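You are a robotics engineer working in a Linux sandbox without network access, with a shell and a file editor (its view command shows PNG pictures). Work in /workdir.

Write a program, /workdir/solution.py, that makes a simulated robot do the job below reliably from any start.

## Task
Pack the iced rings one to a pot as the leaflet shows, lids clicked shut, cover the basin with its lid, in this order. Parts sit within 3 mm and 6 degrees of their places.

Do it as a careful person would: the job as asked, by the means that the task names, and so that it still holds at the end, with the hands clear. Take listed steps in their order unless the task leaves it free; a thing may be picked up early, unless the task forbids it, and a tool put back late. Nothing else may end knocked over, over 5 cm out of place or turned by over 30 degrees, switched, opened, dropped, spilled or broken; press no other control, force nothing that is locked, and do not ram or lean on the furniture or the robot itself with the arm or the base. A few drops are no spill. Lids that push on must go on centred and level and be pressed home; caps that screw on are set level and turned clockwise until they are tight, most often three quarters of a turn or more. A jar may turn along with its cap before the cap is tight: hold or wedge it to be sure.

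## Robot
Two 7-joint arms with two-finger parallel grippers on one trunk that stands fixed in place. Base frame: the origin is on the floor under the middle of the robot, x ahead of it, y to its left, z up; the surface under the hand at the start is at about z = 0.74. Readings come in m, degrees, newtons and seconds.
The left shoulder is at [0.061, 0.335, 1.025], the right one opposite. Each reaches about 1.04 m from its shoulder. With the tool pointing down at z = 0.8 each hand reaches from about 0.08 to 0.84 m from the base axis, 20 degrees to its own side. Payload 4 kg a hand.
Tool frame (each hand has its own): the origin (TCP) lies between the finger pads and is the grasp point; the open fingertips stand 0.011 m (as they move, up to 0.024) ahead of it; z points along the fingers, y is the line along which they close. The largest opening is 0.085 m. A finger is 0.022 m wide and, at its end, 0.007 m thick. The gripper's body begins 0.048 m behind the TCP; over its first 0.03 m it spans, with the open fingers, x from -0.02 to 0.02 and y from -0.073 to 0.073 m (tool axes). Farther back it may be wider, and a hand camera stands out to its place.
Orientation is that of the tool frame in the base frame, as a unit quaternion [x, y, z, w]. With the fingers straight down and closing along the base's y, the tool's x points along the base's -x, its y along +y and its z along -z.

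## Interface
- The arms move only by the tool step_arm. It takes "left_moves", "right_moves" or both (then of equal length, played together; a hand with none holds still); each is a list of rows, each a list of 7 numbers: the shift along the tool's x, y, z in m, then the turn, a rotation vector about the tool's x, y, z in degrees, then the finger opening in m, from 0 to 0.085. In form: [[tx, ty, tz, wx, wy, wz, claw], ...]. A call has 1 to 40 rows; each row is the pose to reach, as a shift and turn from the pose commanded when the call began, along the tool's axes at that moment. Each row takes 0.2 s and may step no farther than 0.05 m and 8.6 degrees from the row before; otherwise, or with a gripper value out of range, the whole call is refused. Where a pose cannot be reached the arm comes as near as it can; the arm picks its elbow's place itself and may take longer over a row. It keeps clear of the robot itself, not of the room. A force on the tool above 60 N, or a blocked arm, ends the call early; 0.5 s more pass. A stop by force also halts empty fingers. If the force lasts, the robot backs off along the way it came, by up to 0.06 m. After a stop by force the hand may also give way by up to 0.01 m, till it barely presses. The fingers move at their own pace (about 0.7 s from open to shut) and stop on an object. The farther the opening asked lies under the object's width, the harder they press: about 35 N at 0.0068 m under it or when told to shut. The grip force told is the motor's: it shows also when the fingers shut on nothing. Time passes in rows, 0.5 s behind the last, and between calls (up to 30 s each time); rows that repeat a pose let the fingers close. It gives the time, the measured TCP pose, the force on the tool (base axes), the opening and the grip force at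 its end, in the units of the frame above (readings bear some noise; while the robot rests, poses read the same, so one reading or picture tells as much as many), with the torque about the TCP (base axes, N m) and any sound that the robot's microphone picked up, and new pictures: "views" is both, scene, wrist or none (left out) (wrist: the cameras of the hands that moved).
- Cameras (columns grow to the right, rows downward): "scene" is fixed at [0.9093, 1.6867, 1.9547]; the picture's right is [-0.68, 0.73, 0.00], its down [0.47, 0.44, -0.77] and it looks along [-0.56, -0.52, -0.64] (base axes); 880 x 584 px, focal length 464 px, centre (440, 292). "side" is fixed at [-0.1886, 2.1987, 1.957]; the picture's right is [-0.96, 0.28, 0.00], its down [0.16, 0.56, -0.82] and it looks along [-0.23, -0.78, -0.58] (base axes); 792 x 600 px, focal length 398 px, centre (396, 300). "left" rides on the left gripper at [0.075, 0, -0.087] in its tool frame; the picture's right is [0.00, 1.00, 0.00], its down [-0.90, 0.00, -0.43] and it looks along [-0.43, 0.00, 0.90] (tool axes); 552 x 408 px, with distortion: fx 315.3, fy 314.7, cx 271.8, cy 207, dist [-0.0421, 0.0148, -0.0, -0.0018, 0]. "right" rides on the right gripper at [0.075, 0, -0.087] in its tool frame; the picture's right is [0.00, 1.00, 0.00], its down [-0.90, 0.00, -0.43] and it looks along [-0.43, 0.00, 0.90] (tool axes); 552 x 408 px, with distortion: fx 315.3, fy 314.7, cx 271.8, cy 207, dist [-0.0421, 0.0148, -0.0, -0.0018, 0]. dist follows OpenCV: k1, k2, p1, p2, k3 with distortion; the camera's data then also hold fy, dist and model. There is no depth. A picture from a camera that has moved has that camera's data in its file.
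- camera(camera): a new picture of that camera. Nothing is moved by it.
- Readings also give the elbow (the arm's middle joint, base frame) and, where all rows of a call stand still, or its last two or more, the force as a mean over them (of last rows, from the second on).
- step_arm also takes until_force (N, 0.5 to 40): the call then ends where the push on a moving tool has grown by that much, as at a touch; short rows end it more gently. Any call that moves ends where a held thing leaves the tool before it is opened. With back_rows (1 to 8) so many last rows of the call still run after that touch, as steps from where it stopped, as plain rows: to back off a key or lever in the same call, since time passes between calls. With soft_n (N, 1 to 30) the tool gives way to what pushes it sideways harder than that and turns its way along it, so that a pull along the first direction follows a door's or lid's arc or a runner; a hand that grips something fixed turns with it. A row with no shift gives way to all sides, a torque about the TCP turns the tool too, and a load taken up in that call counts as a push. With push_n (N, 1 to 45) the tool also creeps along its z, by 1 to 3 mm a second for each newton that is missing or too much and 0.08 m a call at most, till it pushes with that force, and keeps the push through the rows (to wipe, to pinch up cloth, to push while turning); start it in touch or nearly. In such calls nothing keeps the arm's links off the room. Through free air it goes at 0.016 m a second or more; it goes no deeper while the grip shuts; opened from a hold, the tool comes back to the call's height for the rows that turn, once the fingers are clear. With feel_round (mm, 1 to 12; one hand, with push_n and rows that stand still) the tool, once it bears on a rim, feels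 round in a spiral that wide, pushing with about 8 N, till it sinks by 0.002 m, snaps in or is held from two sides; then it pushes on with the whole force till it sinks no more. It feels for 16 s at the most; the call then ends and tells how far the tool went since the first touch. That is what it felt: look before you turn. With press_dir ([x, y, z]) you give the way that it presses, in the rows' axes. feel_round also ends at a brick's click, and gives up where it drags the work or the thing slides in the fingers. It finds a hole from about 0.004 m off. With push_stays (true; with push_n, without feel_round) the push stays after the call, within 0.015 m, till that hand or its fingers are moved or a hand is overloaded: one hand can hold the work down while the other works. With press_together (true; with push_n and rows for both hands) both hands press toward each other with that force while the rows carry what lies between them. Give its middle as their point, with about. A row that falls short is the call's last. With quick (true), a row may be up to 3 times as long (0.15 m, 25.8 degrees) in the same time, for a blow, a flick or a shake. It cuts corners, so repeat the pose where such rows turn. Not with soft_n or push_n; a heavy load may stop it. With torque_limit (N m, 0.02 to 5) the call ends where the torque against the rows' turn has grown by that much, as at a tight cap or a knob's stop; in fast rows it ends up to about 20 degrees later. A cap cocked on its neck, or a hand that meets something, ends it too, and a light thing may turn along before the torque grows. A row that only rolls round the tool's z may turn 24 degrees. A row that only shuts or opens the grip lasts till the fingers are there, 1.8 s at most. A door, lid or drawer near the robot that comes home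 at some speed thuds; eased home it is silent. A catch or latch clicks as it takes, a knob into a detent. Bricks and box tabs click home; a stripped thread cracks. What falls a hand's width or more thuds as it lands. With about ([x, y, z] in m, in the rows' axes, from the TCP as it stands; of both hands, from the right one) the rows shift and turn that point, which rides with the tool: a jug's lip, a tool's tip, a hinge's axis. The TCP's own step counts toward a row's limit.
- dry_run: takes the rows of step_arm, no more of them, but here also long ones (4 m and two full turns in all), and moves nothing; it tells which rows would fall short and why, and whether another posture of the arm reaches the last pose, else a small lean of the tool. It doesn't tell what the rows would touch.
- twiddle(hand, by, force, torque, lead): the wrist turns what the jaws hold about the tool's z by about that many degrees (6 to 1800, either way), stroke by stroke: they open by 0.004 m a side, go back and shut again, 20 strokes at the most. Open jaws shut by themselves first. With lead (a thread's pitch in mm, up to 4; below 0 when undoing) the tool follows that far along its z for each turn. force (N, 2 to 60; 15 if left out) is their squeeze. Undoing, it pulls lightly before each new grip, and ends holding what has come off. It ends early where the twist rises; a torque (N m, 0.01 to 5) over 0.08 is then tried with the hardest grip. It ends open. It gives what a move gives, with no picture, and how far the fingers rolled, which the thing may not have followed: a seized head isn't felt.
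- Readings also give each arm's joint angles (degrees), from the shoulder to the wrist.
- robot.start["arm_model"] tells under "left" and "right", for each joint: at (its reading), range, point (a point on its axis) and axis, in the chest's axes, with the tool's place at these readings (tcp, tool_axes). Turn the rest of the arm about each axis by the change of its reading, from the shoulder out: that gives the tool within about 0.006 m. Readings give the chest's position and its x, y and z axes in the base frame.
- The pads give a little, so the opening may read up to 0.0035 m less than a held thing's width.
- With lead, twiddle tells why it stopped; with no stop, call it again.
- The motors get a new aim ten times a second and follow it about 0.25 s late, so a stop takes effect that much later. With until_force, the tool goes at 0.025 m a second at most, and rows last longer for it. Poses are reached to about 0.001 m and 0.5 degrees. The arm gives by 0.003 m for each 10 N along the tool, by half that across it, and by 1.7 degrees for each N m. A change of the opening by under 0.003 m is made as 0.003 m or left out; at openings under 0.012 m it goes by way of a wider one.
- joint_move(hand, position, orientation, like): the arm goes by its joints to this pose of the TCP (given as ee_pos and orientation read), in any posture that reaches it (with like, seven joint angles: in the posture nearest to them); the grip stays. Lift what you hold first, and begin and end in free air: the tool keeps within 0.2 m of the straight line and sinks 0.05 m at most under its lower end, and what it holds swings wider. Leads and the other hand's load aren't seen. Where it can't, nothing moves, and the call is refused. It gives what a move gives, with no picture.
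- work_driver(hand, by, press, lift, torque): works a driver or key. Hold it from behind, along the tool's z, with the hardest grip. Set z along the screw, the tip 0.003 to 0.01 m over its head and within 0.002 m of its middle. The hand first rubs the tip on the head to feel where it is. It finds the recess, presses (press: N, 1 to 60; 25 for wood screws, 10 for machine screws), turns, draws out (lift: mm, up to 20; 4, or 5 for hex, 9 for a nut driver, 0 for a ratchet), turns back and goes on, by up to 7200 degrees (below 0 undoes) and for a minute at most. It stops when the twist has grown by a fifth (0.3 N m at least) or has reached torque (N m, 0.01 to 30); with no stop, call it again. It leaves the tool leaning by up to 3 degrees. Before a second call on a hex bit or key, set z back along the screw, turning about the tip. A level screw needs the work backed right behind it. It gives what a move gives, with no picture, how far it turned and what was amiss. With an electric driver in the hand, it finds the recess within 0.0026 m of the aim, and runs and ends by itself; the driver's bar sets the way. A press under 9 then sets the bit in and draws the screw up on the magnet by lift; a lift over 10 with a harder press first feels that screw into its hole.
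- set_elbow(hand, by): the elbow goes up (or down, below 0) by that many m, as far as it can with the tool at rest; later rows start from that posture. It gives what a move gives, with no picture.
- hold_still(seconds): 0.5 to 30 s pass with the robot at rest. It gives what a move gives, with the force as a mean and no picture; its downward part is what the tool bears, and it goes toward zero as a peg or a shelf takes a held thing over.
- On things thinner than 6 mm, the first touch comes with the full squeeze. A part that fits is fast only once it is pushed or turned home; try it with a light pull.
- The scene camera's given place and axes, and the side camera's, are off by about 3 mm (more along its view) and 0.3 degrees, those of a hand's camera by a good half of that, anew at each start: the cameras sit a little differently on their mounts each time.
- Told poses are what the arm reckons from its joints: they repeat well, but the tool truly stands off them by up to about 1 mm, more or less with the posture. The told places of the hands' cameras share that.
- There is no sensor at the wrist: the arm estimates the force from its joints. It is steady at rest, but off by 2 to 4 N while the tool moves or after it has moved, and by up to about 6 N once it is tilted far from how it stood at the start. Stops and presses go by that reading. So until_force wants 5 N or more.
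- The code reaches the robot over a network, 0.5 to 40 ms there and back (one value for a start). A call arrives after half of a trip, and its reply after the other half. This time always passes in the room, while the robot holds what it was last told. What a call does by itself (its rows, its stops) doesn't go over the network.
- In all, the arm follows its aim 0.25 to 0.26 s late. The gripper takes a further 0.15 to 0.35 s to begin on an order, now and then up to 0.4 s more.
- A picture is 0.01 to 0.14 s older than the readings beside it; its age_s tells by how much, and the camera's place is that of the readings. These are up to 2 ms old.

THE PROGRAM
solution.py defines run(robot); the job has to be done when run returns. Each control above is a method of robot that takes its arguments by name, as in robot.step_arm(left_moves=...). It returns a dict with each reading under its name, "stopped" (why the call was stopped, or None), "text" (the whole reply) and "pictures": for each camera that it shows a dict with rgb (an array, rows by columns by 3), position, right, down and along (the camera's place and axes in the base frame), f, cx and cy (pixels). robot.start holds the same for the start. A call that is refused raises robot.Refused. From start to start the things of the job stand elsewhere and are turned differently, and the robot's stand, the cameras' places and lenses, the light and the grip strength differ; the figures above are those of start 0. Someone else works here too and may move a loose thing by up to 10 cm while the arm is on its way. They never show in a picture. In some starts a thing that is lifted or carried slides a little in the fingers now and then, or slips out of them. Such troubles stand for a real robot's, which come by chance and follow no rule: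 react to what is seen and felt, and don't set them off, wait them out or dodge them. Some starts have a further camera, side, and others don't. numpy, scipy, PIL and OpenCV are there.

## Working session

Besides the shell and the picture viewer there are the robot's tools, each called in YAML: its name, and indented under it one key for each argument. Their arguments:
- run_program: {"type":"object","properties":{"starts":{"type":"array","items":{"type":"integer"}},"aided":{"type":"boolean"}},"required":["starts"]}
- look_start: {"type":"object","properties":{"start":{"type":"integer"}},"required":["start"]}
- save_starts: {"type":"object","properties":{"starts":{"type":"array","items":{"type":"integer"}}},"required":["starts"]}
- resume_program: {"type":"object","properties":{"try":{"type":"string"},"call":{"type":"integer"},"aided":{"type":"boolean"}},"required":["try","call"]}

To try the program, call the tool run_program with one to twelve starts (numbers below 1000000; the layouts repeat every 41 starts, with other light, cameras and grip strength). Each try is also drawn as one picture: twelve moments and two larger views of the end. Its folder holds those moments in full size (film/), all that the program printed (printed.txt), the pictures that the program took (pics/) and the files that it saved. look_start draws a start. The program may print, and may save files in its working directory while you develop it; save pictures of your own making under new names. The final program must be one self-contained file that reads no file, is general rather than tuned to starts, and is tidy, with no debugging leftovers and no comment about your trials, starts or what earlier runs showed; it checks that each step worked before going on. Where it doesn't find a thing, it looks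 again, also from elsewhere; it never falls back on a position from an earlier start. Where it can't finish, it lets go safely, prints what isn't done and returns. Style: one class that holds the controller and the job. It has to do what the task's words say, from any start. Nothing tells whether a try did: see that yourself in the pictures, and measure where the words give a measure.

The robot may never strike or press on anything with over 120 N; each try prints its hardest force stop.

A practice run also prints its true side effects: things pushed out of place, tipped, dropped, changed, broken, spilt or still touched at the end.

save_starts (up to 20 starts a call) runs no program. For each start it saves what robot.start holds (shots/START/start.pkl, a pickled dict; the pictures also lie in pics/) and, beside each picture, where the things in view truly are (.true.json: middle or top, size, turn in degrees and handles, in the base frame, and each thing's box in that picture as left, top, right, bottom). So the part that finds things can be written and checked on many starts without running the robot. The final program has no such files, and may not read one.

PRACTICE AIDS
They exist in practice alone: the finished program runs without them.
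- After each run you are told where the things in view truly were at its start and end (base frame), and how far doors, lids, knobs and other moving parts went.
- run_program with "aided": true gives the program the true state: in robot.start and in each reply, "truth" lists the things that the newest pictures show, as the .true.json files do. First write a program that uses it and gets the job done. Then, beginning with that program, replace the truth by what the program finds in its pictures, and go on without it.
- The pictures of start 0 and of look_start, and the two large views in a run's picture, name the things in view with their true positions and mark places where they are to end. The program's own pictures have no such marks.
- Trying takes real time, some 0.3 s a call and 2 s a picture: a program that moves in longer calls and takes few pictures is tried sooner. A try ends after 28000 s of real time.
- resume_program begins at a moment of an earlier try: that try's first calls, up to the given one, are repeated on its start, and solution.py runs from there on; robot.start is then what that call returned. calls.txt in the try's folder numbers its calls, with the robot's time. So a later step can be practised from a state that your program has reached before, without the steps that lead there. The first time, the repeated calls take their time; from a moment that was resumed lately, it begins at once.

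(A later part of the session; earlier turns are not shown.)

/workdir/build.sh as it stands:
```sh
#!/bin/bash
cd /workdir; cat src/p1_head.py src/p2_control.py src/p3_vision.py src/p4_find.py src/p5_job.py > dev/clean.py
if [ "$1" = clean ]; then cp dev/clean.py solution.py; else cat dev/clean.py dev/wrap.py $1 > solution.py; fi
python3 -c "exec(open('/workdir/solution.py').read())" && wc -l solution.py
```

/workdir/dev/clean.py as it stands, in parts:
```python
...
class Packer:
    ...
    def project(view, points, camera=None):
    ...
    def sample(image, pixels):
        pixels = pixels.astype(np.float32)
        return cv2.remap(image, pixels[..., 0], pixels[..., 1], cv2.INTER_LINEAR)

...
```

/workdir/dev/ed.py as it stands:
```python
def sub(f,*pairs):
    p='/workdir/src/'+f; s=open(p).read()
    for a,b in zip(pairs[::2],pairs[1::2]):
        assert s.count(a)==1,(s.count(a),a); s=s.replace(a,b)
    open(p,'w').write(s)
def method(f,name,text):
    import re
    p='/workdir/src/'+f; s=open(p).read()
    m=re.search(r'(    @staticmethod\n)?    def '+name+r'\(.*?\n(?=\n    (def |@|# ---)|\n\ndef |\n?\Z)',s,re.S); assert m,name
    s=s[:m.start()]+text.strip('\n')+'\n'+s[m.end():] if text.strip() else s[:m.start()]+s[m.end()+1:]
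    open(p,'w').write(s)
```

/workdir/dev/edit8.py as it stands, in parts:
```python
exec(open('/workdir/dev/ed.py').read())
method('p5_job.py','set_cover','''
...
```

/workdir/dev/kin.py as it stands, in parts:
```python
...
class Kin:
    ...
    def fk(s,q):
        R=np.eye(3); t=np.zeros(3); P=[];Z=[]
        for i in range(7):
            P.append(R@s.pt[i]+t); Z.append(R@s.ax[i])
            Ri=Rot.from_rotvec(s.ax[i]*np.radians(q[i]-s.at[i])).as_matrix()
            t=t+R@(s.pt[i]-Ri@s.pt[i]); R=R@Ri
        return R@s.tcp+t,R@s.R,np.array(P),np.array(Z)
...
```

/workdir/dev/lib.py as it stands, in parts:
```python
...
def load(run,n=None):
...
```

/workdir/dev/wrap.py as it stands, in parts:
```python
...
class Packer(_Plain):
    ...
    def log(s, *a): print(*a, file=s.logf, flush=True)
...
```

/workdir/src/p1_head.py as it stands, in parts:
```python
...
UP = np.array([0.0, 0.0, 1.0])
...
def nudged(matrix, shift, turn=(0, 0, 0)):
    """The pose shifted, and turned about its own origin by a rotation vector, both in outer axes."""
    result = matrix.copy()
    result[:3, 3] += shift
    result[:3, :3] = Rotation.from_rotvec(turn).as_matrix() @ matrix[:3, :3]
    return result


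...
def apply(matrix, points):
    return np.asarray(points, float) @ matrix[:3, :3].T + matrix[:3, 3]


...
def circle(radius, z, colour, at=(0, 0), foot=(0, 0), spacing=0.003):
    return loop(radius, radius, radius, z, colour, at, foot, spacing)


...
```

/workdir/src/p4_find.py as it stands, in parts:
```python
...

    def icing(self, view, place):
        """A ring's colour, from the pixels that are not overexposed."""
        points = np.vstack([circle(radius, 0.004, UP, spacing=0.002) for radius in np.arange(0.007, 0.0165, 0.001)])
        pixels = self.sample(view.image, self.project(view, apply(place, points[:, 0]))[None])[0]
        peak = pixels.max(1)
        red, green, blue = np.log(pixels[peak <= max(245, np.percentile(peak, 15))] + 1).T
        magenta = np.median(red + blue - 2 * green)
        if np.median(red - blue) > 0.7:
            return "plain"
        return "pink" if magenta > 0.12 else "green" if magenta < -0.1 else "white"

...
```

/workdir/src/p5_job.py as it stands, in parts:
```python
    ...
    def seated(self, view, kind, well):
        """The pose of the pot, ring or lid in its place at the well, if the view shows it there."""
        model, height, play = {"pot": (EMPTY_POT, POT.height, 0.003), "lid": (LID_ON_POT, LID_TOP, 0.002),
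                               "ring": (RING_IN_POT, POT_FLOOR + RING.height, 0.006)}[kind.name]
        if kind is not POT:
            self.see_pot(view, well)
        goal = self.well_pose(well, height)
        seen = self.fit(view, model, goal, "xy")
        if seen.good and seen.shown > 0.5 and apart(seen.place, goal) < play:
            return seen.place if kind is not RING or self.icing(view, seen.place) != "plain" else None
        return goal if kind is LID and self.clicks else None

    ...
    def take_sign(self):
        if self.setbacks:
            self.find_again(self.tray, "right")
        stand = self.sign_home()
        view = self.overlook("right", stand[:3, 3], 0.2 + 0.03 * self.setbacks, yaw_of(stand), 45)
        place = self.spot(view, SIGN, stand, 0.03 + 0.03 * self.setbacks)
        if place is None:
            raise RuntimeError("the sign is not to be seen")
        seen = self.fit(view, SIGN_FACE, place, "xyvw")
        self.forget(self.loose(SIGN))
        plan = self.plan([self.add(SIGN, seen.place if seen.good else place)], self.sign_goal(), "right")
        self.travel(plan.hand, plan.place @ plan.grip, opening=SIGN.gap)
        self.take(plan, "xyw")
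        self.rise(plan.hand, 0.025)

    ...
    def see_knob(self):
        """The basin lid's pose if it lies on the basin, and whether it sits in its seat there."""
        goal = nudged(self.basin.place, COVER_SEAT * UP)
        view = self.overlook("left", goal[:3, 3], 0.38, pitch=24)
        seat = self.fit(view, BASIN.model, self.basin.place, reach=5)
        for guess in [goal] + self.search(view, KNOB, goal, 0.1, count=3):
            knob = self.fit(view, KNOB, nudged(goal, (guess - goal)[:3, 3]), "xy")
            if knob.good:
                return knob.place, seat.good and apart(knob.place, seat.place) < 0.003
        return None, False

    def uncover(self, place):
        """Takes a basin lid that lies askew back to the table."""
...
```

```bash
cd /workdir; cat > dev/edit9.py <<'E'
exec(open('/workdir/dev/ed.py').read())
sub('p4_find.py','''        if np.median(red - blue) > 0.7:
            return "plain"
''','''        warmth = np.median(red - blue)
        if abs(warmth) > 0.7:
            return "plain" if warmth > 0 else "blue"
''','''"""A ring's colour, from''','''"""The colour of a ring or a knob, from''','def icing(','def colour(','self.icing(view','self.colour(view')
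sub('p5_job.py','self.icing(view','self.colour(view',
'''            if knob.good:
''','''            if knob.good and self.colour(view, nudged(knob.place, 0.037 * UP)) == "blue":
''',
'''        if self.setbacks:
            place, sits = self.see_knob()
            if sits:
                return
            if place is not None:
                self.uncover(place)
''','''        askew = self.see_knob()[0] if self.setbacks else None
        if askew is not None:
            self.uncover(askew)
''')
E
python3 dev/edit9.py; ./build.sh; python3 - <<'E'
exec(open('/workdir/dev/lib.py').read())
for r,n in (('019_start23',13),('016_start0',53),('019_start23',6),('018_start1',130),('018_start2',133)):
    P,w=load(r,n); P.overlook=lambda *a,**k: w; print(P.see_knob()[1],P.see_knob()[0] is None)
    pl=nudged(P.basin.place,.036*UP); px=P.sample(w.image,P.project(w,apply(pl,circle(.008,.004,UP)[:,0]))[None])[0]; print(np.median(px,0))
E
```

```text
1175 solution.py
True False
[ 79.9819 184.9172 253.4504]
True False
[ 88.61   185.5838 243.0777]
False True
[ 94.5553 200.3181 254.0078]
False True
[ 76.716  174.5039 253.1964]
False True
[ 63.5721 157.983  237.4143]
```

run_program:
  starts: [3,4,5,6,7,8]
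  aided: true

```text
start 3: the program ran to its end; ended at 848 s after 285 calls; force stops 0; side effects: none; picture: runs/020_start3/film.png
truly, at the start (base frame, m): filling board middle [0.679, 0.06, 0.748], turned -91.0 degrees; biscuit pot middle [0.408, -0.174, 0.756], turned 167.0 degrees; iced ring middle [0.55, 0.422, 0.75], turned -1.0 degrees; biscuit pot middle [0.428, -0.271, 0.756], turned -8.0 degrees; iced ring middle [0.488, 0.32, 0.75], turned 49.0 degrees; biscuit pot middle [0.414, -0.343, 0.756], turned -95.0 degrees; iced ring middle [0.549, 0.37, 0.75], turned 99.0 degrees; biscuit pot middle [0.508, -0.179, 0.756], turned -95.0 degrees; iced ring middle [0.492, 0.476, 0.75], turned 149.0 degrees; biscuit pot middle [0.5, -0.264, 0.756], turned -95.0 degrees; iced ring middle [0.548, 0.318, 0.75], turned -161.0 degrees; biscuit pot middle [0.497, -0.333, 0.756], turned 87.0 degrees; iced ring middle [0.49, 0.424, 0.75], turned -111.0 degrees; flavour sign middle [0.72, -0.285, 0.774], turned -95.0 degrees; pot lid middle [0.587, -0.186, 0.752], turned -95.0 degrees; pot lid middle [0.579, -0.272, 0.752], turned -95.0 degrees
truly, at the end (base frame, m): filling board middle [0.679, 0.06, 0.748], turned -91.0 degrees; biscuit pot middle [0.63, 0.141, 0.759], turned -154.0 degrees; iced ring middle [0.71, 0.139, 0.758], turned -67.0 degrees; biscuit pot middle [0.628, 0.061, 0.759], turned 71.0 degrees; iced ring middle [0.626, -0.02, 0.758], turned 40.0 degrees; biscuit pot middle [0.627, -0.019, 0.759], turned -86.0 degrees; iced ring middle [0.706, -0.02, 0.758], turned 38.0 degrees; biscuit pot middle [0.71, 0.14, 0.759], turned -76.0 degrees; iced ring middle [0.63, 0.143, 0.758], turned 24.0 degrees; biscuit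 pot middle [0.709, 0.06, 0.759], turned -96.0 degrees; iced ring middle [0.627, 0.061, 0.758], turned -126.0 degrees; biscuit pot middle [0.707, -0.02, 0.759], turned 146.0 degrees; iced ring middle [0.709, 0.059, 0.758], turned -129.0 degrees; flavour sign middle [0.757, 0.059, 0.777], turned -91.0 degrees; pot lid middle [0.707, -0.02, 0.774], turned -85.0 degrees; pot lid middle [0.71, 0.14, 0.775], turned -66.0 degrees
shut pot 6: the lid is not where it was
The job is done.

start 4: the program ran to its end; ended at 840 s after 277 calls; force stops 0; side effects: none; picture: runs/020_start4/film.png
truly, at the start (base frame, m): filling board middle [0.673, -0.073, 0.748], turned -88.0 degrees; biscuit pot middle [0.433, -0.304, 0.756], turned -94.0 degrees; iced ring middle [0.526, 0.32, 0.75], turned 65.0 degrees; biscuit pot middle [0.412, -0.404, 0.756], turned -95.0 degrees; iced ring middle [0.595, 0.222, 0.75], turned 115.0 degrees; biscuit pot middle [0.41, -0.501, 0.756], turned -148.0 degrees; iced ring middle [0.573, 0.299, 0.75], turned 165.0 degrees; biscuit pot middle [0.512, -0.31, 0.756], turned -94.0 degrees; iced ring middle [0.453, 0.288, 0.75], turned -145.0 degrees; biscuit pot middle [0.506, -0.395, 0.756], turned -94.0 degrees; iced ring middle [0.62, 0.277, 0.75], turned -95.0 degrees; biscuit pot middle [0.5, -0.481, 0.756], turned -94.0 degrees; iced ring middle [0.501, 0.266, 0.75], turned -45.0 degrees; flavour sign middle [0.727, -0.411, 0.774], turned -94.0 degrees; pot lid middle [0.591, -0.315, 0.752], turned -94.0 degrees; pot lid middle [0.585, -0.401, 0.752], turned -94.0 degrees
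truly, at the end (base frame, m): filling board middle [0.673, -0.073, 0.748], turned -88.0 degrees; biscuit pot middle [0.623, -0.074, 0.759], turned -71.0 degrees; iced ring middle [0.698, 0.008, 0.758], turned 10.0 degrees; biscuit pot middle [0.627, -0.155, 0.759], turned -73.0 degrees; iced ring middle [0.627, -0.154, 0.758], turned 127.0 degrees; biscuit pot middle [0.62, 0.005, 0.759], turned -76.0 degrees; iced ring middle [0.706, -0.152, 0.758], turned 97.0 degrees; biscuit pot middle [0.703, -0.071, 0.759], turned -61.0 degrees; iced ring middle [0.619, 0.006, 0.758], turned -129.0 degrees; biscuit pot middle [0.706, -0.152, 0.759], turned -91.0 degrees; iced ring middle [0.623, -0.074, 0.758], turned -142.0 degrees; biscuit pot middle [0.699, 0.009, 0.759], turned -42.0 degrees; iced ring middle [0.703, -0.072, 0.758], turned -4.0 degrees; flavour sign middle [0.727, -0.411, 0.774], turned -94.0 degrees; pot lid middle [0.591, -0.315, 0.752], turned -94.0 degrees; pot lid middle [0.7, 0.009, 0.775], turned -51.0 degrees
set pot 4: the pot is not where it was
shut pot 4: the right hand was stopped
shut pot 5: the right hand was stopped
shut pot 5: the right hand was stopped
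shut pot 5: the right hand was stopped
shut pot 5: the right hand was stopped
shut pot 5: the right hand was stopped
shut pot 5: the right hand was stopped
shut pot 5: the right hand was stopped
Not done: shut pot 5, shut pot 6, set the sign up, cover the basin.

start 5: the program ran to its end; ended at 911 s after 308 calls; force stops 0; side effects: none; picture: runs/020_start5/film.png
truly, at the start (base frame, m): filling board middle [0.773, 0.066, 0.748], turned -89.0 degrees; biscuit pot middle [0.536, -0.143, 0.756], turned -94.0 degrees; iced ring middle [0.607, 0.443, 0.75], turned 144.0 degrees; biscuit pot middle [0.53, -0.229, 0.756], turned -94.0 degrees; iced ring middle [0.717, 0.491, 0.75], turned -166.0 degrees; biscuit pot middle [0.523, -0.315, 0.756], turned -94.0 degrees; iced ring middle [0.638, 0.485, 0.75], turned -116.0 degrees; biscuit pot middle [0.615, -0.149, 0.756], turned -94.0 degrees; iced ring middle [0.625, 0.366, 0.75], turned -66.0 degrees; biscuit pot middle [0.609, -0.235, 0.756], turned -94.0 degrees; iced ring middle [0.668, 0.527, 0.75], turned -16.0 degrees; biscuit pot middle [0.602, -0.321, 0.756], turned -94.0 degrees; iced ring middle [0.655, 0.408, 0.75], turned 34.0 degrees; flavour sign middle [0.829, -0.252, 0.774], turned -94.0 degrees; pot lid middle [0.694, -0.155, 0.752], turned -94.0 degrees; pot lid middle [0.687, -0.241, 0.752], turned -94.0 degrees
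truly, at the end (base frame, m): filling board middle [0.773, 0.067, 0.748], turned -89.0 degrees; biscuit pot middle [0.721, 0.146, 0.759], turned -83.0 degrees; iced ring middle [0.803, 0.15, 0.758], turned 155.0 degrees; biscuit pot middle [0.725, -0.015, 0.759], turned -82.0 degrees; iced ring middle [0.724, -0.014, 0.758], turned 143.0 degrees; biscuit pot middle [0.723, 0.066, 0.759], turned -63.0 degrees; biscuit pot middle [0.803, 0.068, 0.759], turned -79.0 degrees; iced ring middle [0.72, 0.147, 0.758], turned -118.0 degrees; biscuit pot middle [0.802, 0.148, 0.759], turned -71.0 degrees; iced ring middle [0.722, 0.067, 0.758], turned -117.0 degrees; biscuit pot middle [0.805, -0.012, 0.759], turned -74.0 degrees; iced ring middle [0.803, 0.068, 0.758], turned 19.0 degrees; flavour sign middle [0.851, 0.068, 0.777], turned -89.0 degrees; pot lid middle [0.805, -0.013, 0.775], turned -103.0 degrees; pot lid middle [0.802, 0.148, 0.774], turned -72.0 degrees; pot lid middle [0.722, 0.066, 0.775], turned -43.0 degrees
shut pot 6: the lid is not where it was
The job is done.

start 6: the program ran to its end; ended at 895 s after 293 calls; force stops 0; side effects: none; picture: runs/020_start6/film.png
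truly, at the start (base frame, m): filling board middle [0.674, -0.018, 0.748], turned -87.0 degrees; biscuit pot middle [0.437, -0.265, 0.756], turned -89.0 degrees; iced ring middle [0.537, 0.4, 0.75], turned 30.0 degrees; biscuit pot middle [0.414, -0.337, 0.756], turned 14.0 degrees; iced ring middle [0.536, 0.28, 0.75], turned 80.0 degrees; biscuit pot middle [0.442, -0.437, 0.756], turned -89.0 degrees; iced ring middle [0.563, 0.355, 0.75], turned 130.0 degrees; biscuit pot middle [0.516, -0.263, 0.756], turned -89.0 degrees; iced ring middle [0.459, 0.416, 0.75], turned 180.0 degrees; biscuit pot middle [0.519, -0.349, 0.756], turned -89.0 degrees; iced ring middle [0.589, 0.31, 0.75], turned -130.0 degrees; biscuit pot middle [0.521, -0.435, 0.756], turned -89.0 degrees; iced ring middle [0.485, 0.37, 0.75], turned -80.0 degrees; flavour sign middle [0.739, -0.343, 0.774], turned -89.0 degrees; pot lid middle [0.595, -0.261, 0.752], turned -89.0 degrees; pot lid middle [0.597, -0.347, 0.752], turned -89.0 degrees
truly, at the end (base frame, m): filling board middle [0.673, -0.017, 0.748], turned -87.0 degrees; biscuit pot middle [0.623, -0.021, 0.759], turned -113.0 degrees; iced ring middle [0.7, 0.064, 0.758], turned -35.0 degrees; biscuit pot middle [0.627, -0.1, 0.759], turned 98.0 degrees; iced ring middle [0.628, -0.099, 0.758], turned 130.0 degrees; biscuit pot middle [0.62, 0.06, 0.759], turned -47.0 degrees; iced ring middle [0.708, -0.096, 0.758], turned 68.0 degrees; biscuit pot middle [0.699, 0.064, 0.759], turned -65.0 degrees; iced ring middle [0.619, 0.06, 0.758], turned -136.0 degrees; biscuit pot middle [0.703, -0.016, 0.759], turned -66.0 degrees; iced ring middle [0.623, -0.019, 0.758], turned -136.0 degrees; biscuit pot middle [0.708, -0.095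, 0.759], turned -53.0 degrees; iced ring middle [0.702, -0.017, 0.758], turned -134.0 degrees; flavour sign middle [0.751, -0.013, 0.777], turned -87.0 degrees; pot lid middle [0.623, -0.021, 0.774], turned -84.0 degrees; pot lid middle [0.702, -0.016, 0.775], turned -54.0 degrees
The job is done.

start 7: the program ran to its end; ended at 824 s after 279 calls; force stops 0; side effects: none; picture: runs/020_start7/film.png
truly, at the start (base frame, m): filling board middle [0.665, 0.035, 0.748], turned -90.0 degrees; biscuit pot middle [0.425, -0.193, 0.756], turned -9.0 degrees; iced ring middle [0.524, 0.431, 0.75], turned 2.0 degrees; biscuit pot middle [0.423, -0.266, 0.756], turned -93.0 degrees; iced ring middle [0.467, 0.325, 0.75], turned 52.0 degrees; biscuit pot middle [0.419, -0.352, 0.756], turned -93.0 degrees; iced ring middle [0.525, 0.379, 0.75], turned 102.0 degrees; biscuit pot middle [0.501, -0.194, 0.756], turned -5.0 degrees; iced ring middle [0.462, 0.481, 0.75], turned 152.0 degrees; biscuit pot middle [0.502, -0.269, 0.756], turned -93.0 degrees; iced ring middle [0.527, 0.327, 0.75], turned -158.0 degrees; biscuit pot middle [0.498, -0.355, 0.756], turned -93.0 degrees; iced ring middle [0.464, 0.429, 0.75], turned -108.0 degrees; flavour sign middle [0.723, -0.279, 0.774], turned -93.0 degrees; pot lid middle [0.584, -0.187, 0.752], turned -93.0 degrees; pot lid middle [0.581, -0.273, 0.752], turned -93.0 degrees
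truly, at the end (base frame, m): filling board middle [0.665, 0.035, 0.748], turned -90.0 degrees; biscuit pot middle [0.614, 0.116, 0.759], turned -10.0 degrees; iced ring middle [0.694, 0.115, 0.758], turned -61.0 degrees; biscuit pot middle [0.615, 0.036, 0.759], turned -72.0 degrees; iced ring middle [0.615, -0.045, 0.758], turned 32.0 degrees; biscuit pot middle [0.615, -0.044, 0.759], turned -52.0 degrees; iced ring middle [0.694, -0.045, 0.758], turned 32.0 degrees; biscuit pot middle [0.695, 0.115, 0.759], turned 15.0 degrees; iced ring middle [0.614, 0.116, 0.758], turned 102.0 degrees; biscuit pot middle [0.695, 0.036, 0.759], turned -52.0 degrees; iced ring middle [0.614, 0.037, 0.758], turned -131.0 degrees; biscuit pot middle [0.695, -0.045, 0.759], turned -43.0 degrees; iced ring middle [0.695, 0.035, 0.758], turned -135.0 degrees; flavour sign middle [0.743, 0.035, 0.777], turned -90.0 degrees; pot lid middle [0.695, -0.045, 0.774], turned -102.0 degrees; pot lid middle [0.695, 0.115, 0.774], turned -62.0 degrees
The job is done.

start 8: the program ran to its end; ended at 858 s after 289 calls; force stops 0; side effects: none; picture: runs/020_start8/film.png
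truly, at the start (base frame, m): filling board middle [0.718, 0.036, 0.748], turned -90.0 degrees; biscuit pot middle [0.467, -0.202, 0.756], turned -91.0 degrees; iced ring middle [0.706, 0.432, 0.75], turned -14.0 degrees; biscuit pot middle [0.465, -0.288, 0.756], turned -91.0 degrees; iced ring middle [0.623, 0.346, 0.75], turned 36.0 degrees; biscuit pot middle [0.446, -0.389, 0.756], turned 55.0 degrees; iced ring middle [0.694, 0.382, 0.75], turned 86.0 degrees; biscuit pot middle [0.546, -0.203, 0.756], turned -91.0 degrees; iced ring middle [0.661, 0.497, 0.75], turned 136.0 degrees; biscuit pot middle [0.544, -0.289, 0.756], turned -91.0 degrees; iced ring middle [0.681, 0.331, 0.75], turned -174.0 degrees; biscuit pot middle [0.543, -0.375, 0.756], turned -91.0 degrees; iced ring middle [0.648, 0.447, 0.75], turned -124.0 degrees; flavour sign middle [0.765, -0.293, 0.774], turned -91.0 degrees; pot lid middle [0.625, -0.205, 0.752], turned -91.0 degrees; pot lid middle [0.623, -0.291, 0.752], turned -91.0 degrees
truly, at the end (base frame, m): filling board middle [0.718, 0.036, 0.748], turned -90.0 degrees; biscuit pot middle [0.668, 0.116, 0.759], turned -71.0 degrees; iced ring middle [0.749, 0.117, 0.758], turned -64.0 degrees; biscuit pot middle [0.668, 0.036, 0.759], turned -41.0 degrees; iced ring middle [0.667, -0.044, 0.758], turned 39.0 degrees; biscuit pot middle [0.668, -0.044, 0.759], turned 77.0 degrees; iced ring middle [0.749, -0.045, 0.758], turned 38.0 degrees; biscuit pot middle [0.749, -0.044, 0.759], turned -90.0 degrees; iced ring middle [0.667, 0.115, 0.758], turned 18.0 degrees; biscuit pot middle [0.749, 0.116, 0.759], turned -71.0 degrees; iced ring middle [0.668, 0.038, 0.758], turned -135.0 degrees; biscuit pot middle [0.748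, 0.036, 0.759], turned -60.0 degrees; iced ring middle [0.747, 0.036, 0.758], turned -132.0 degrees; flavour sign middle [0.796, 0.036, 0.777], turned -90.0 degrees; pot lid middle [0.749, -0.044, 0.775], turned -91.0 degrees; pot lid middle [0.748, 0.036, 0.775], turned -61.0 degrees
The job is done.
```

```bash
cd /workdir; grep -B2 '!!!!' runs/020_start4/log.txt | sed -E "s/ +/ /g" | cut -c1-330 | head -20; ls runs/020_start4/film
```

```text
 view 30
 fit POT take NO sup 0.14 sh 1.00 [ 0.408 -0.5035 0.769 ] y-0.0 d [-2.3 -1.8 0. ] 
!!!! RuntimeError('the pot is not where it was')
--
 plan right lid [ 0.591 -0.316] yaw 30 pitch 36 clear 7.2 t 0.1
 670.9 r set_lid>bring>carry>fetch>travel n16 p [ 0.5597 -0.2962 0.9007] y24 pi30 e [-28.5 21.3 52.7] 8.8 F [-1.9, -0.7, 0.5] w 0.0707 0.1 q [123 -60 90 120 84 53 -45] ey -0.63 ['the right upper arm leant on something, up to 24 N', 'stops so far: 1', 'stopped in row 10 (right hand): the arm was blocked (upper arm on something ou
!!!! RuntimeError('the right hand was stopped')
--
 plan right lid [ 0.591 -0.316] yaw 40 pitch 36 clear 8.0 t 0.2
 749.8 r set_lid>bring>carry>fetch>travel n16 p [ 0.551 -0.2885 0.9194] y28 pi28 e [-37.4 29.2 71.4] 14.2 F [-2.4, 0.0, -0.3] w 0.0704 0.0 q [123 -60 86 117 76 56 -36] ey -0.63 ['the right upper arm leant on something, up to 31 N', 'stops so far: 2', 'stopped in row 9 (right hand): the arm was blocked (upper arm on something out
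!!!! RuntimeError('the right hand was stopped')
--
 fit TRAY spot ok sup 0.84 sh 0.99 [ 0.5595 -0.4032 0.7563] y-3.5 d [-2.1 -2. 6.3] 
 763.7 r set_lid>bring>carry>fetch>gather>overlook>travel n13 p [ 0.5295 -0.4084 0.9802] y-0 pi25 e [-25.1 -2.2 72.6] 1.2 F [-1.7, -0.7, 1.4] w 0.0853 0.0 q [110 -50 80 114 70 66 -51] ey -0.63 ['the right upper arm leant on something, up to 75 N', 'hardest press of base, trunk or arm so far: 73 N', 'stops so far: 3', 'stopped in
!!!! RuntimeError('the right hand was stopped')
--
 fit TRAY spot ok sup 0.81 sh 0.99 [ 0.5597 -0.404 0.7552] y-3.6 d [-1.3 -3.8 5.2] 
 778.4 r set_lid>bring>carry>fetch>gather>overlook>travel n13 p [ 0.5395 -0.4084 0.958 ] y-0 pi26 e [-15.3 -1.3 50.4] 1.2 F [-0.6, 0.4, 0.9] w 0.0853 0.0 q [112 -51 84 115 74 62 -53] ey -0.63 ['the right upper arm leant on something, up to 64 N', 'hardest press of base, trunk or arm so far: 73 N', 'stops so far: 4', 'stopped in 
!!!! RuntimeError('the right hand was stopped')
--
00_0s.png
01_31s.png
02_72s.png
03_103s.png
04_137s.png
05_202s.png
06_256s.png
07_359s.png
08_451s.png
09_557s.png
10_770s.png
11_840s.png
```

View /workdir/runs/020_start4/film.png

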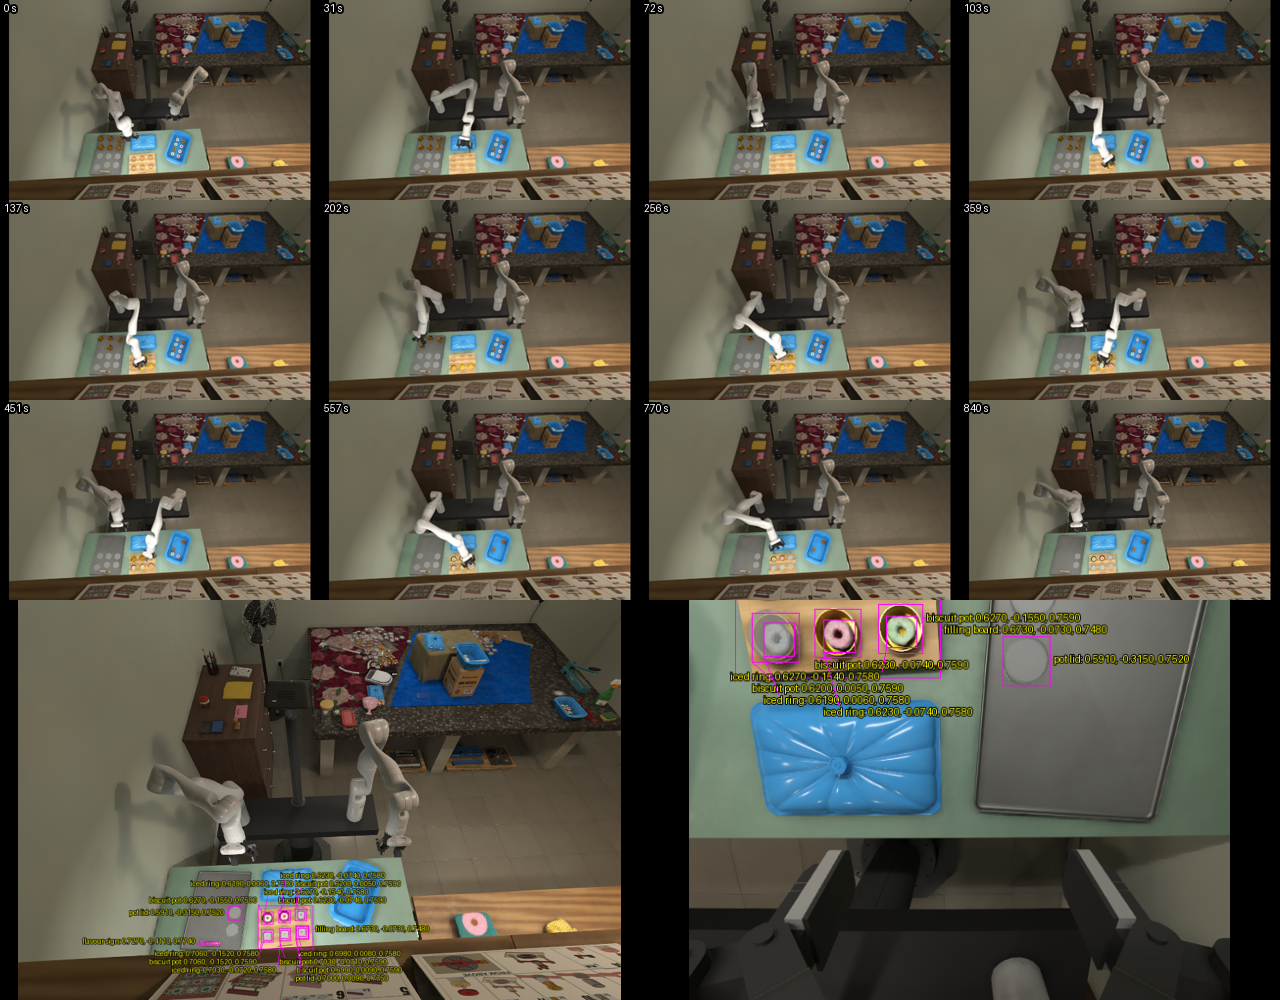

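```bash
cd /workdir; grep -E "^=====|^ *[0-9.]+ r " runs/020_start4/log.txt | grep -E "=====|travel" | sed -E "s/ +/ /g; s/ e \[.* q / q /; s/ r [a-z_>]*>([a-z_]+>travel)/ \1/" | cut -c1-125 | awk 'NR<62'; for r in runs/020_start* runs/018_start*; do echo $r $(grep -E "^ *[0-9.]+ r " $r/log.txt | grep -oE "ey [-0-9.]+" | cut -c4- | sort -g | head -1) tray $(grep -m1 "fit TRAY spot ok" $r/log.txt | grep -oE "\[[^]]*\]" | head -1); done
```

```text
===== find the board 0
 18.5 overlook>travel n10 p [ 0.5637 -0.1198 1.108 ] y-0 pi26 q [ 28 16 -2 82 15 60 -35] ey -0.28 
===== check the right camera 16
 23.0 overlook>travel n11 p [ 0.6091 -0.1021 0.9594] y23 pi28 q [ 15 27 -11 96 10 30 -7] ey -0.29 
 26.1 overlook>travel n10 p [ 0.6092 -0.1354 0.8511] y43 pi45 q [-18 44 -35 116 21 -12 20] ey -0.43 
 30.7 overlook>travel n16 p [ 0.5807 -0.0492 0.8693] y-15 pi45 q [ 88 63 72 105 -54 23 -16] ey 0.05 
 34.3 r calibrate>travel n12 p [ 0.6745 -0.0746 0.8481] y23 pi33 q [ 29 42 11 95 -37 13 34] ey -0.2 
===== check the left camera 34
 38.5 park>travel n18 p [ 0.4601 -0.2193 1.0898] y0 pi10 q [ 58 8 48 93 -5 72 -10] ey -0.28 
===== find the tray and the basin 54
 75.0 overlook>travel n10 p [ 0.5077 -0.3373 1.1083] y-0 pi26 q [ 50 -1 52 101 0 54 1] ey -0.34 
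===== set pot 1 79
 79.6 overlook>travel n13 p [ 0.4202 -0.3956 0.9168] y0 pi25 q [ 38 8 62 137 -50 22 66] ey -0.3 
 82.5 fetch>travel n10 p [ 0.4981 -0.4806 0.8479] y-20 pi30 q [ 18 32 50 132 -106 25 101] ey -0.27 
 96.7 line_up>travel n26 p [ 0.637 -0.0316 0.8591] y32 pi30 q [ 48 44 36 96 -66 30 60] ey -0.12 
 98.7 line_up>travel n7 p [0.6963 0.0071 0.859 ] y32 pi30 q [ 47 52 40 79 -60 37 48] ey -0.09 
===== set pot 2 118
 114.2 fetch>travel n20 p [ 0.509 -0.3094 0.848 ] y-10 pi30 q [ 45 32 49 134 -112 16 92] ey -0.18 
 126.9 line_up>travel n17 p [ 0.6361 -0.0998 0.8595] y22 pi30 q [ 46 41 38 102 -66 26 57] ey -0.13 
 128.9 line_up>travel n7 p [ 0.7001 -0.0731 0.8595] y22 pi30 q [ 45 49 42 86 -61 34 46] ey -0.11 
===== set pot 3 152
 144.6 fetch>travel n20 p [ 0.504 -0.3974 0.847 ] y10 pi30 q [ 10 29 37 132 -97 32 120] ey -0.3 
 157.1 line_up>travel n18 p [ 0.636 -0.1681 0.8578] y13 pi30 q [ 40 39 35 106 -66 21 55] ey -0.16 
 159.3 line_up>travel n8 p [ 0.7037 -0.1528 0.8587] y13 pi30 q [ 39 46 40 92 -60 29 44] ey -0.14 
===== set pot 4 187
 175.4 fetch>travel n23 p [ 0.409 -0.499 0.846] y-50 pi18 q [ 27 33 64 132 -60 26 32] ey -0.23 
 182.3 r recover>travel n6 p [ 0.4089 -0.5005 0.8482] y-50 pi18 q [ 27 33 64 132 -59 26 31] ey -0.23 
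 187.6 overlook>travel n24 p [ 0.5704 -0.026 0.8482] y31 pi33 q [ 45 37 21 110 -86 12 82] ey -0.15 
 193.2 overlook>travel n23 p [ 0.4847 -0.399 1.1083] y0 pi26 q [ 67 -11 70 104 10 55 1] ey -0.4 
 196.7 overlook>travel n13 p [ 0.4194 -0.3982 0.9169] y-0 pi25 q [ 99 -12 111 138 18 14 -2] ey -0.4 
 201.8 fetch>travel n12 p [ 0.4771 -0.4708 0.8481] y-40 pi30 q [ 153 -26 161 132 103 22 -127] ey -0.4 
 215.6 line_up>travel n25 p [ 0.5576 -0.0346 0.8586] y33 pi30 q [171 -48 122 110 88 35 -69] ey -0.37 
 217.6 line_up>travel n7 p [0.617 0.0026 0.8588] y33 pi30 q [175 -55 121 96 82 40 -57] ey -0.35 
===== set pot 5 247
 233.0 r park>travel n20 p [ 0.4604 -0.2198 1.0898] y0 pi10 q [135 -30 85 93 37 83 -51] ey -0.47 
 236.6 fetch>travel n15 p [ 0.4328 -0.305 0.8484] y-0 pi12 q [132 -42 106 130 69 47 -71] ey -0.53 
 249.3 line_up>travel n17 p [ 0.5581 -0.103 0.8578] y22 pi12 q [165 -56 110 97 66 62 -51] ey -0.41 
 251.3 line_up>travel n7 p [ 0.6221 -0.0753 0.8582] y23 pi12 q [171 -61 111 81 66 67 -42] ey -0.37 
===== set pot 6 283
 267.0 fetch>travel n21 p [ 0.4112 -0.4044 0.847 ] y0 pi12 q [110 -44 102 132 69 45 -54] ey -0.59 
 280.0 line_up>travel n18 p [ 0.562 -0.183 0.8571] y22 pi12 q [153 -56 107 102 67 60 -45] ey -0.48 
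 281.9 line_up>travel n7 p [ 0.6256 -0.1557 0.8569] y22 pi12 q [160 -61 109 87 66 65 -38] ey -0.44 
===== fill pot 1 317
 297.0 park>travel n17 p [ 0.4601 -0.2199 1.09 ] y0 pi10 q [134 -30 85 93 37 83 -51] ey -0.47 
===== fill pot 2 362
===== fill pot 3 390
===== fill pot 4 419
===== fill pot 5 480
===== fill pot 6 504
===== shut pot 1 529
 532.3 overlook>travel n15 p [ 0.5553 -0.4051 0.9078] y0 pi25 q [117 -47 100 117 75 48 -54] ey -0.6 
 534.7 fetch>travel n7 p [ 0.5822 -0.4017 0.848 ] y-10 pi36 q [126 -54 110 126 114 51 -97] ey -0.59 
 548.5 line_up>travel n22 p [ 0.6381 -0.0305 0.8427] y32 pi36 q [165 -64 111 102 103 45 -67] ey -0.41 
 550.7 line_up>travel n8 p [0.697 0.0073 0.8434] y32 pi36 q [171 -68 111 87 96 46 -54] ey -0.37 
===== shut pot 2 574
 576.5 r park>travel n22 p [ 0.4603 -0.2199 1.0899] y0 pi10 q [136 -34 80 93 42 87 -56] ey -0.48 
 581.0 fetch>travel n19 p [ 0.6595 -0.4066 0.8471] y-10 pi36 q [131 -58 113 112 107 48 -85] ey -0.59 
 594.4 line_up>travel n20 p [ 0.6314 -0.087 0.8435] y12 pi36 q [166 -62 111 108 108 57 -91] ey -0.41 
 596.4 line_up>travel n7 p [ 0.6998 -0.0731 0.8438] y12 pi36 q [168 -65 112 94 103 55 -79] ey -0.39 
===== shut pot 3 616
 622.0 r park>travel n20 p [ 0.46 -0.22 1.0901] y0 pi10 q [138 -38 77 93 46 90 -59] ey -0.49 
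runs/020_start3 -0.49 tray [ 0.5592 -0.2693 0.7458]
runs/020_start4 -0.64 tray [ 0.5598 -0.399 0.7486]
runs/020_start5 -0.4 tray [ 0.6623 -0.2389 0.7514]
runs/020_start6 -0.53 tray [ 0.5765 -0.347 0.7462]
runs/020_start7 -0.43 tray [ 0.5606 -0.2712 0.7459]
runs/020_start8 -0.43 tray [ 0.6029 -0.2898 0.7462]
runs/018_start1 -0.41 tray [ 0.6129 -0.2629 0.75 ]
runs/018_start2 -0.46 tray [ 0.5677 -0.3459 0.7512]
runs/018_start23 -0.37 tray [ 0.644 -0.183 0.7476]
```

```bash
cd /workdir; cat dev/kin.py; python3 - <<'E'
import pickle,numpy as np
d=pickle.load(open('/workdir/shots/4/start.pkl','rb'))
print(d['arm_model']['right'])
E
```

```text
import numpy as np, pickle
from scipy.spatial.transform import Rotation as Rot
class Kin:
    def __init__(s,start,h):
        m=start['arm_model'][h]
        A=np.array(start['chest axes']).T; c=np.array(start['chest position'])
        s.at=np.array(m['at']); s.rng=np.array(m['range'])
        s.pt=np.array(m['point'])@A.T+c; s.ax=np.array(m['axis'])@A.T; s.ax/=np.linalg.norm(s.ax,axis=1)[:,None]
        s.tcp=A@np.array(m['tcp'])+c; s.R=A@np.array(m['tool_axes']).T
    def fk(s,q):
        R=np.eye(3); t=np.zeros(3); P=[];Z=[]
        for i in range(7):
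            P.append(R@s.pt[i]+t); Z.append(R@s.ax[i])
            Ri=Rot.from_rotvec(s.ax[i]*np.radians(q[i]-s.at[i])).as_matrix()
            t=t+R@(s.pt[i]-Ri@s.pt[i]); R=R@Ri
        return R@s.tcp+t,R@s.R,np.array(P),np.array(Z)
    def ik(s,p,R,q0,it=80):
        q=np.array(q0,float)
        for _ in range(it):
            a,B,P,Z=s.fk(q)
            e=np.r_[p-a,0.3*Rot.from_matrix(R@B.T).as_rotvec()]
            J=np.vstack([np.cross(Z,a-P).T,0.3*Z.T])
            dq=J.T@np.linalg.solve(J@J.T+1e-4*np.eye(6),e)
            dq*=min(1,0.2/np.abs(dq).max())
            q=np.clip(q+np.degrees(dq),s.rng[:,0]+1,s.rng[:,1]-1)
            if np.linalg.norm(e)<1e-4: break
        return q,np.linalg.norm(e)
def tool(yaw,pitch):
    return (Rot.from_euler('z',yaw,degrees=True)*Rot.from_euler('y',-pitch,degrees=True)).as_matrix()@np.diag([1.,-1,-1])
if __name__=='__main__':
    st=pickle.load(open('shots/0/start.pkl','rb'))
    for h in('left','right'):
        k=Kin(st,h); print(h,np.linalg.norm(np.diff(np.vstack([k.pt,k.tcp]),axis=0),axis=1).round(4))
        sg=1 if h=='left' else -1
        for p,yaw,pit in [([0.45,0.3*sg,1.0],0,0),([0.45,0.3*sg,0.95],0,25),([0.4,0.3*sg,0.76],0,45),([0.35,0.3*sg,0.76],0,45),([0.35,0.3*sg,0.9],0,45),([0.35,0.3*sg,0.76],0,25),([0.805,-0.2*sg,0.77],-36*sg,45),([0.805,-0.2*sg,0.87],-36*sg,45),([0.805,-0.2*sg,0.77],-20*sg,45),([0.805,0.075*sg*-1,0.79],-29*sg,28),([0.86,-0.121*sg,0.8],0,45),([0.86,-0.121*sg,0.8],0,55),([0.86,-0.121*sg,0.8],0,65)]:
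            q,e=k.ik(np.array(p),tool(yaw,pit),[0,20,0,90,0,70,0])
            print(p,yaw,pit,q.round(0),round(e,4))
    for s in range(0,40,7):
        d=pickle.load(open(f'shots/{s}/start.pkl','rb'))
        print(s,[(d['pictures'][h]['f'],d['pictures'][h]['fy'],d['pictures'][h]['cx'],d['pictures'][h]['dist']) for h in('left','right')],d['chest position'])
{'at': [-1.03, 31.56, -37.89, 75.76, 19.1, 79.09, 143.64], 'range': [[-175.0, 175.0], [-126.0, 126.0], [-175.0, 175.0], [2.0, 145.0], [-175.0, 175.0], [-117.0, 117.0], [-175.0, 175.0]], 'point': [[0.06, -0.33, -0.1284], [0.0599, -0.3354, 0.0], [0.1699, -0.3437, 0.1793], [0.2767, -0.3406, 0.3606], [0.4384, -0.2144, 0.3228], [0.5221, -0.1527, 0.3026], [0.5217, -0.1527, 0.1352]], 'axis': [[0.0, 0.0, 1.0], [0.018, 0.9998, 0.0], [-0.5233, 0.0094, -0.8521], [-0.509, 0.7985, 0.3214], [-0.7911, -0.5811, 0.1908], [-0.592, 0.806, 0.0003], [0.0015, 0.0008, 1.0]], 'slides': [False, False, False, False, False, False, False], 'tcp': [0.5215, -0.1528, -0.0069], 'tool_axes': [[-1.0, 0.0011, 0.0015], [0.0011, 1.0, -0.0008], [-0.0015, -0.0008, -1.0]]}
```

```bash
cd /workdir; cat > dev/sw.py <<'E'
import re,sys,glob,pickle,numpy as np
sys.path.insert(0,'/workdir/dev')
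from kin import Kin,tool
st=pickle.load(open('/workdir/shots/0/start.pkl','rb')); K={h[0]:Kin(st,h) for h in('left','right')}
def swivel(S,E,W,sg):
    a=(W-S)/np.linalg.norm(W-S); up=np.array([0,0,1.])-a[2]*a; up/=np.linalg.norm(up); left=np.cross(up,a)
    return sg*np.degrees(np.arctan2((E-S)@left,(E-S)@up))
def rows(run,h):
    step=''
    for l in open(run+'/log.txt'):
        if l.startswith('====='): step=l[6:].rsplit(' ',1)[0]
        m=re.match(r'\s*([\d.]+) '+h+r' (\S+) n(\d+) p \[([^]]*)\] y(\S+) pi(\S+) .* q \[([^]]*)\] ey (\S+)',l)
        if m:
            q=np.array(m[7].split(),float); p,R,P,Z=K[h].fk(q); S,E,W=P[1],P[3],P[5]; sg=1 if h=='r' else -1
            yield dict(t=float(m[1]),who=m[2],step=step,p=np.array(m[4].split(),float),yaw=float(m[5]),pitch=float(m[6]),q=q,ey=float(m[8]),sw=swivel(S,E,W,sg),al=swivel(S,W-R[:,2],W,sg),d=np.linalg.norm(W-S),W=W,E=E)
if __name__=='__main__':
    for r in rows('/workdir/runs/'+sys.argv[1],sys.argv[2]):
        if r['who'].endswith('travel') and float(sys.argv[3])<=r['t']<=float(sys.argv[4]):
            print(r['t'],r['who'].split('>')[-2][:8].ljust(8),r['p'].round(2),f"y{r['yaw']:.0f} p{r['pitch']:.0f} d{r['d']:.2f} sw {r['sw']:.0f} al {r['al']:.0f}",r['q'].astype(int),r['ey'])
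E
python3 dev/sw.py 020_start4 r 0 300; python3 - <<'E'
import sys; sys.path.insert(0,'/workdir/dev')
from sw import *
for run in sorted(glob.glob('/workdir/runs/020_*')+glob.glob('/workdir/runs/018_*')):
    o=[]
    for h in 'rl':
        R=list(rows(run,h)); o.append(f"{h} sw {min(r['sw'] for r in R):.0f}..{max(r['sw'] for r in R):.0f} ey {min(r['ey'] for r in R)}..{max(r['ey'] for r in R)} Ez {min(r['E'][2] for r in R):.2f} Wy {min(r['W'][1] for r in R):.2f} q6 {min(r['q'][5] for r in R)}")
    print(run[-11:],' | '.join(o))
E
```

```text
18.5 overlook [ 0.56 -0.12  1.11] y-0 p26 d0.56 sw -1 al 13 [ 28  16  -2  82  15  60 -35] -0.28
23.0 overlook [ 0.61 -0.1   0.96] y23 p28 d0.50 sw -6 al -0 [ 15  27 -11  96  10  30  -7] -0.29
26.1 overlook [ 0.61 -0.14  0.85] y43 p45 d0.40 sw -24 al -28 [-18  44 -35 116  21 -12  20] -0.43
30.7 overlook [ 0.58 -0.05  0.87] y-15 p45 d0.46 sw 58 al 40 [ 88  63  72 105 -54  23 -16] 0.05
34.3 calibrat [ 0.67 -0.07  0.85] y23 p33 d0.50 sw 7 al -1 [ 29  42  11  95 -37  13  34] -0.2
38.5 park     [ 0.46 -0.22  1.09] y0 p10 d0.51 sw 9 al 3 [ 58   8  48  93  -5  72 -10] -0.28
75.0 overlook [ 0.51 -0.34  1.11] y-0 p26 d0.48 sw -1 al -0 [ 50  -1  52 101   0  54   1] -0.34
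79.6 overlook [ 0.42 -0.4   0.92] y0 p25 d0.29 sw 9 al -7 [ 38   8  62 137 -50  22  66] -0.3
82.5 fetch    [ 0.5  -0.48  0.85] y-20 p30 d0.32 sw 25 al 1 [  18   32   50  132 -106   25  101] -0.27
96.7 line_up  [ 0.64 -0.03  0.86] y32 p30 d0.50 sw 24 al -4 [ 48  44  36  96 -66  30  60] -0.12
98.7 line_up  [0.7  0.01 0.86] y32 p30 d0.57 sw 30 al -2 [ 47  52  40  79 -60  37  48] -0.09
114.2 fetch    [ 0.51 -0.31  0.85] y-10 p30 d0.31 sw 24 al 10 [  45   32   49  134 -112   16   92] -0.18
126.9 line_up  [ 0.64 -0.1   0.86] y22 p30 d0.47 sw 24 al 0 [ 46  41  38 102 -66  26  57] -0.13
128.9 line_up  [ 0.7  -0.07  0.86] y22 p30 d0.55 sw 30 al 0 [ 45  49  42  86 -61  34  46] -0.11
144.6 fetch    [ 0.5  -0.4   0.85] y10 p30 d0.32 sw 17 al -14 [ 10  29  37 132 -97  32 120] -0.3
157.1 line_up  [ 0.64 -0.17  0.86] y13 p30 d0.45 sw 21 al 2 [ 40  39  35 106 -66  21  55] -0.16
159.3 line_up  [ 0.7  -0.15  0.86] y13 p30 d0.52 sw 28 al 2 [ 39  46  40  92 -60  29  44] -0.14
175.4 fetch    [ 0.41 -0.5   0.85] y-50 p18 d0.32 sw 31 al 10 [ 27  33  64 132 -60  26  32] -0.23
182.3 recover  [ 0.41 -0.5   0.85] y-50 p18 d0.32 sw 31 al 10 [ 27  33  64 132 -59  26  31] -0.23
187.6 overlook [ 0.57 -0.03  0.85] y31 p33 d0.43 sw 12 al 0 [ 45  37  21 110 -86  12  82] -0.15
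193.2 overlook [ 0.48 -0.4   1.11] y0 p26 d0.46 sw -15 al -6 [ 67 -11  70 104  10  55   1] -0.4
196.7 overlook [ 0.42 -0.4   0.92] y-0 p25 d0.29 sw -13 al -8 [ 99 -12 111 138  18  14  -2] -0.4
201.8 fetch    [ 0.48 -0.47  0.85] y-40 p30 d0.32 sw -8 al 15 [ 153  -26  161  132  103   22 -127] -0.4
215.6 line_up  [ 0.56 -0.03  0.86] y33 p30 d0.43 sw -40 al -2 [171 -48 122 110  88  35 -69] -0.37
217.6 line_up  [0.62 0.   0.86] y33 p30 d0.50 sw -45 al -2 [175 -55 121  96  82  40 -57] -0.35
233.0 park     [ 0.46 -0.22  1.09] y0 p10 d0.52 sw -44 al 3 [135 -30  85  93  37  83 -51] -0.47
236.6 fetch    [ 0.43 -0.3   0.85] y-0 p12 d0.33 sw -44 al 1 [132 -42 106 130  69  47 -71] -0.53
249.3 line_up  [ 0.56 -0.1   0.86] y22 p12 d0.50 sw -54 al 1 [165 -56 110  97  66  62 -51] -0.41
251.3 line_up  [ 0.62 -0.08  0.86] y23 p12 d0.57 sw -57 al 0 [171 -61 111  81  66  67 -42] -0.37
267.0 fetch    [ 0.41 -0.4   0.85] y0 p12 d0.32 sw -47 al -4 [110 -44 102 132  69  45 -54] -0.59
280.0 line_up  [ 0.56 -0.18  0.86] y22 p12 d0.47 sw -55 al -2 [153 -56 107 102  67  60 -45] -0.48
281.9 line_up  [ 0.63 -0.16  0.86] y22 p12 d0.54 sw -58 al -2 [160 -61 109  87  66  65 -38] -0.44
297.0 park     [ 0.46 -0.22  1.09] y0 p10 d0.52 sw -44 al 3 [134 -30  85  93  37  83 -51] -0.47
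/018_start1 r sw -28..73 ey -0.41..0.06 Ez 1.06 Wy -0.36 q6 -30.0 | l sw -85..97 ey -0.08..0.69 Ez 1.05 Wy -0.02 q6 -83.0
/018_start2 r sw -27..55 ey -0.46..0.04 Ez 1.20 Wy -0.42 q6 -75.0 | l sw -49..55 ey -0.04..0.62 Ez 1.21 Wy -0.06 q6 -82.0
018_start23 r sw -39..46 ey -0.37..0.03 Ez 1.08 Wy -0.31 q6 -38.0 | l sw -40..60 ey -0.04..0.65 Ez 1.17 Wy 0.01 q6 -13.0
/020_start3 r sw -44..57 ey -0.49..0.05 Ez 1.14 Wy -0.37 q6 -34.0 | l sw -50..59 ey -0.05..0.64 Ez 1.21 Wy -0.02 q6 -44.0
/020_start4 r sw -74..58 ey -0.64..0.05 Ez 1.16 Wy -0.43 q6 -12.0 | l sw -57..57 ey -0.05..0.66 Ez 1.18 Wy -0.10 q6 -34.0
/020_start5 r sw -29..60 ey -0.4..0.04 Ez 1.08 Wy -0.37 q6 -21.0 | l sw -48..56 ey -0.04..0.58 Ez 1.14 Wy -0.03 q6 -82.0
/020_start6 r sw -40..57 ey -0.53..0.04 Ez 1.19 Wy -0.42 q6 -82.0 | l sw -53..57 ey -0.05..0.58 Ez 1.20 Wy -0.06 q6 -84.0
/020_start7 r sw -26..57 ey -0.43..0.05 Ez 1.16 Wy -0.34 q6 -35.0 | l sw -31..55 ey -0.04..0.59 Ez 1.19 Wy -0.03 q6 -55.0
/020_start8 r sw -28..55 ey -0.43..0.05 Ez 1.14 Wy -0.41 q6 -30.0 | l sw -65..60 ey -0.05..0.63 Ez 1.12 Wy -0.04 q6 -20.0
```

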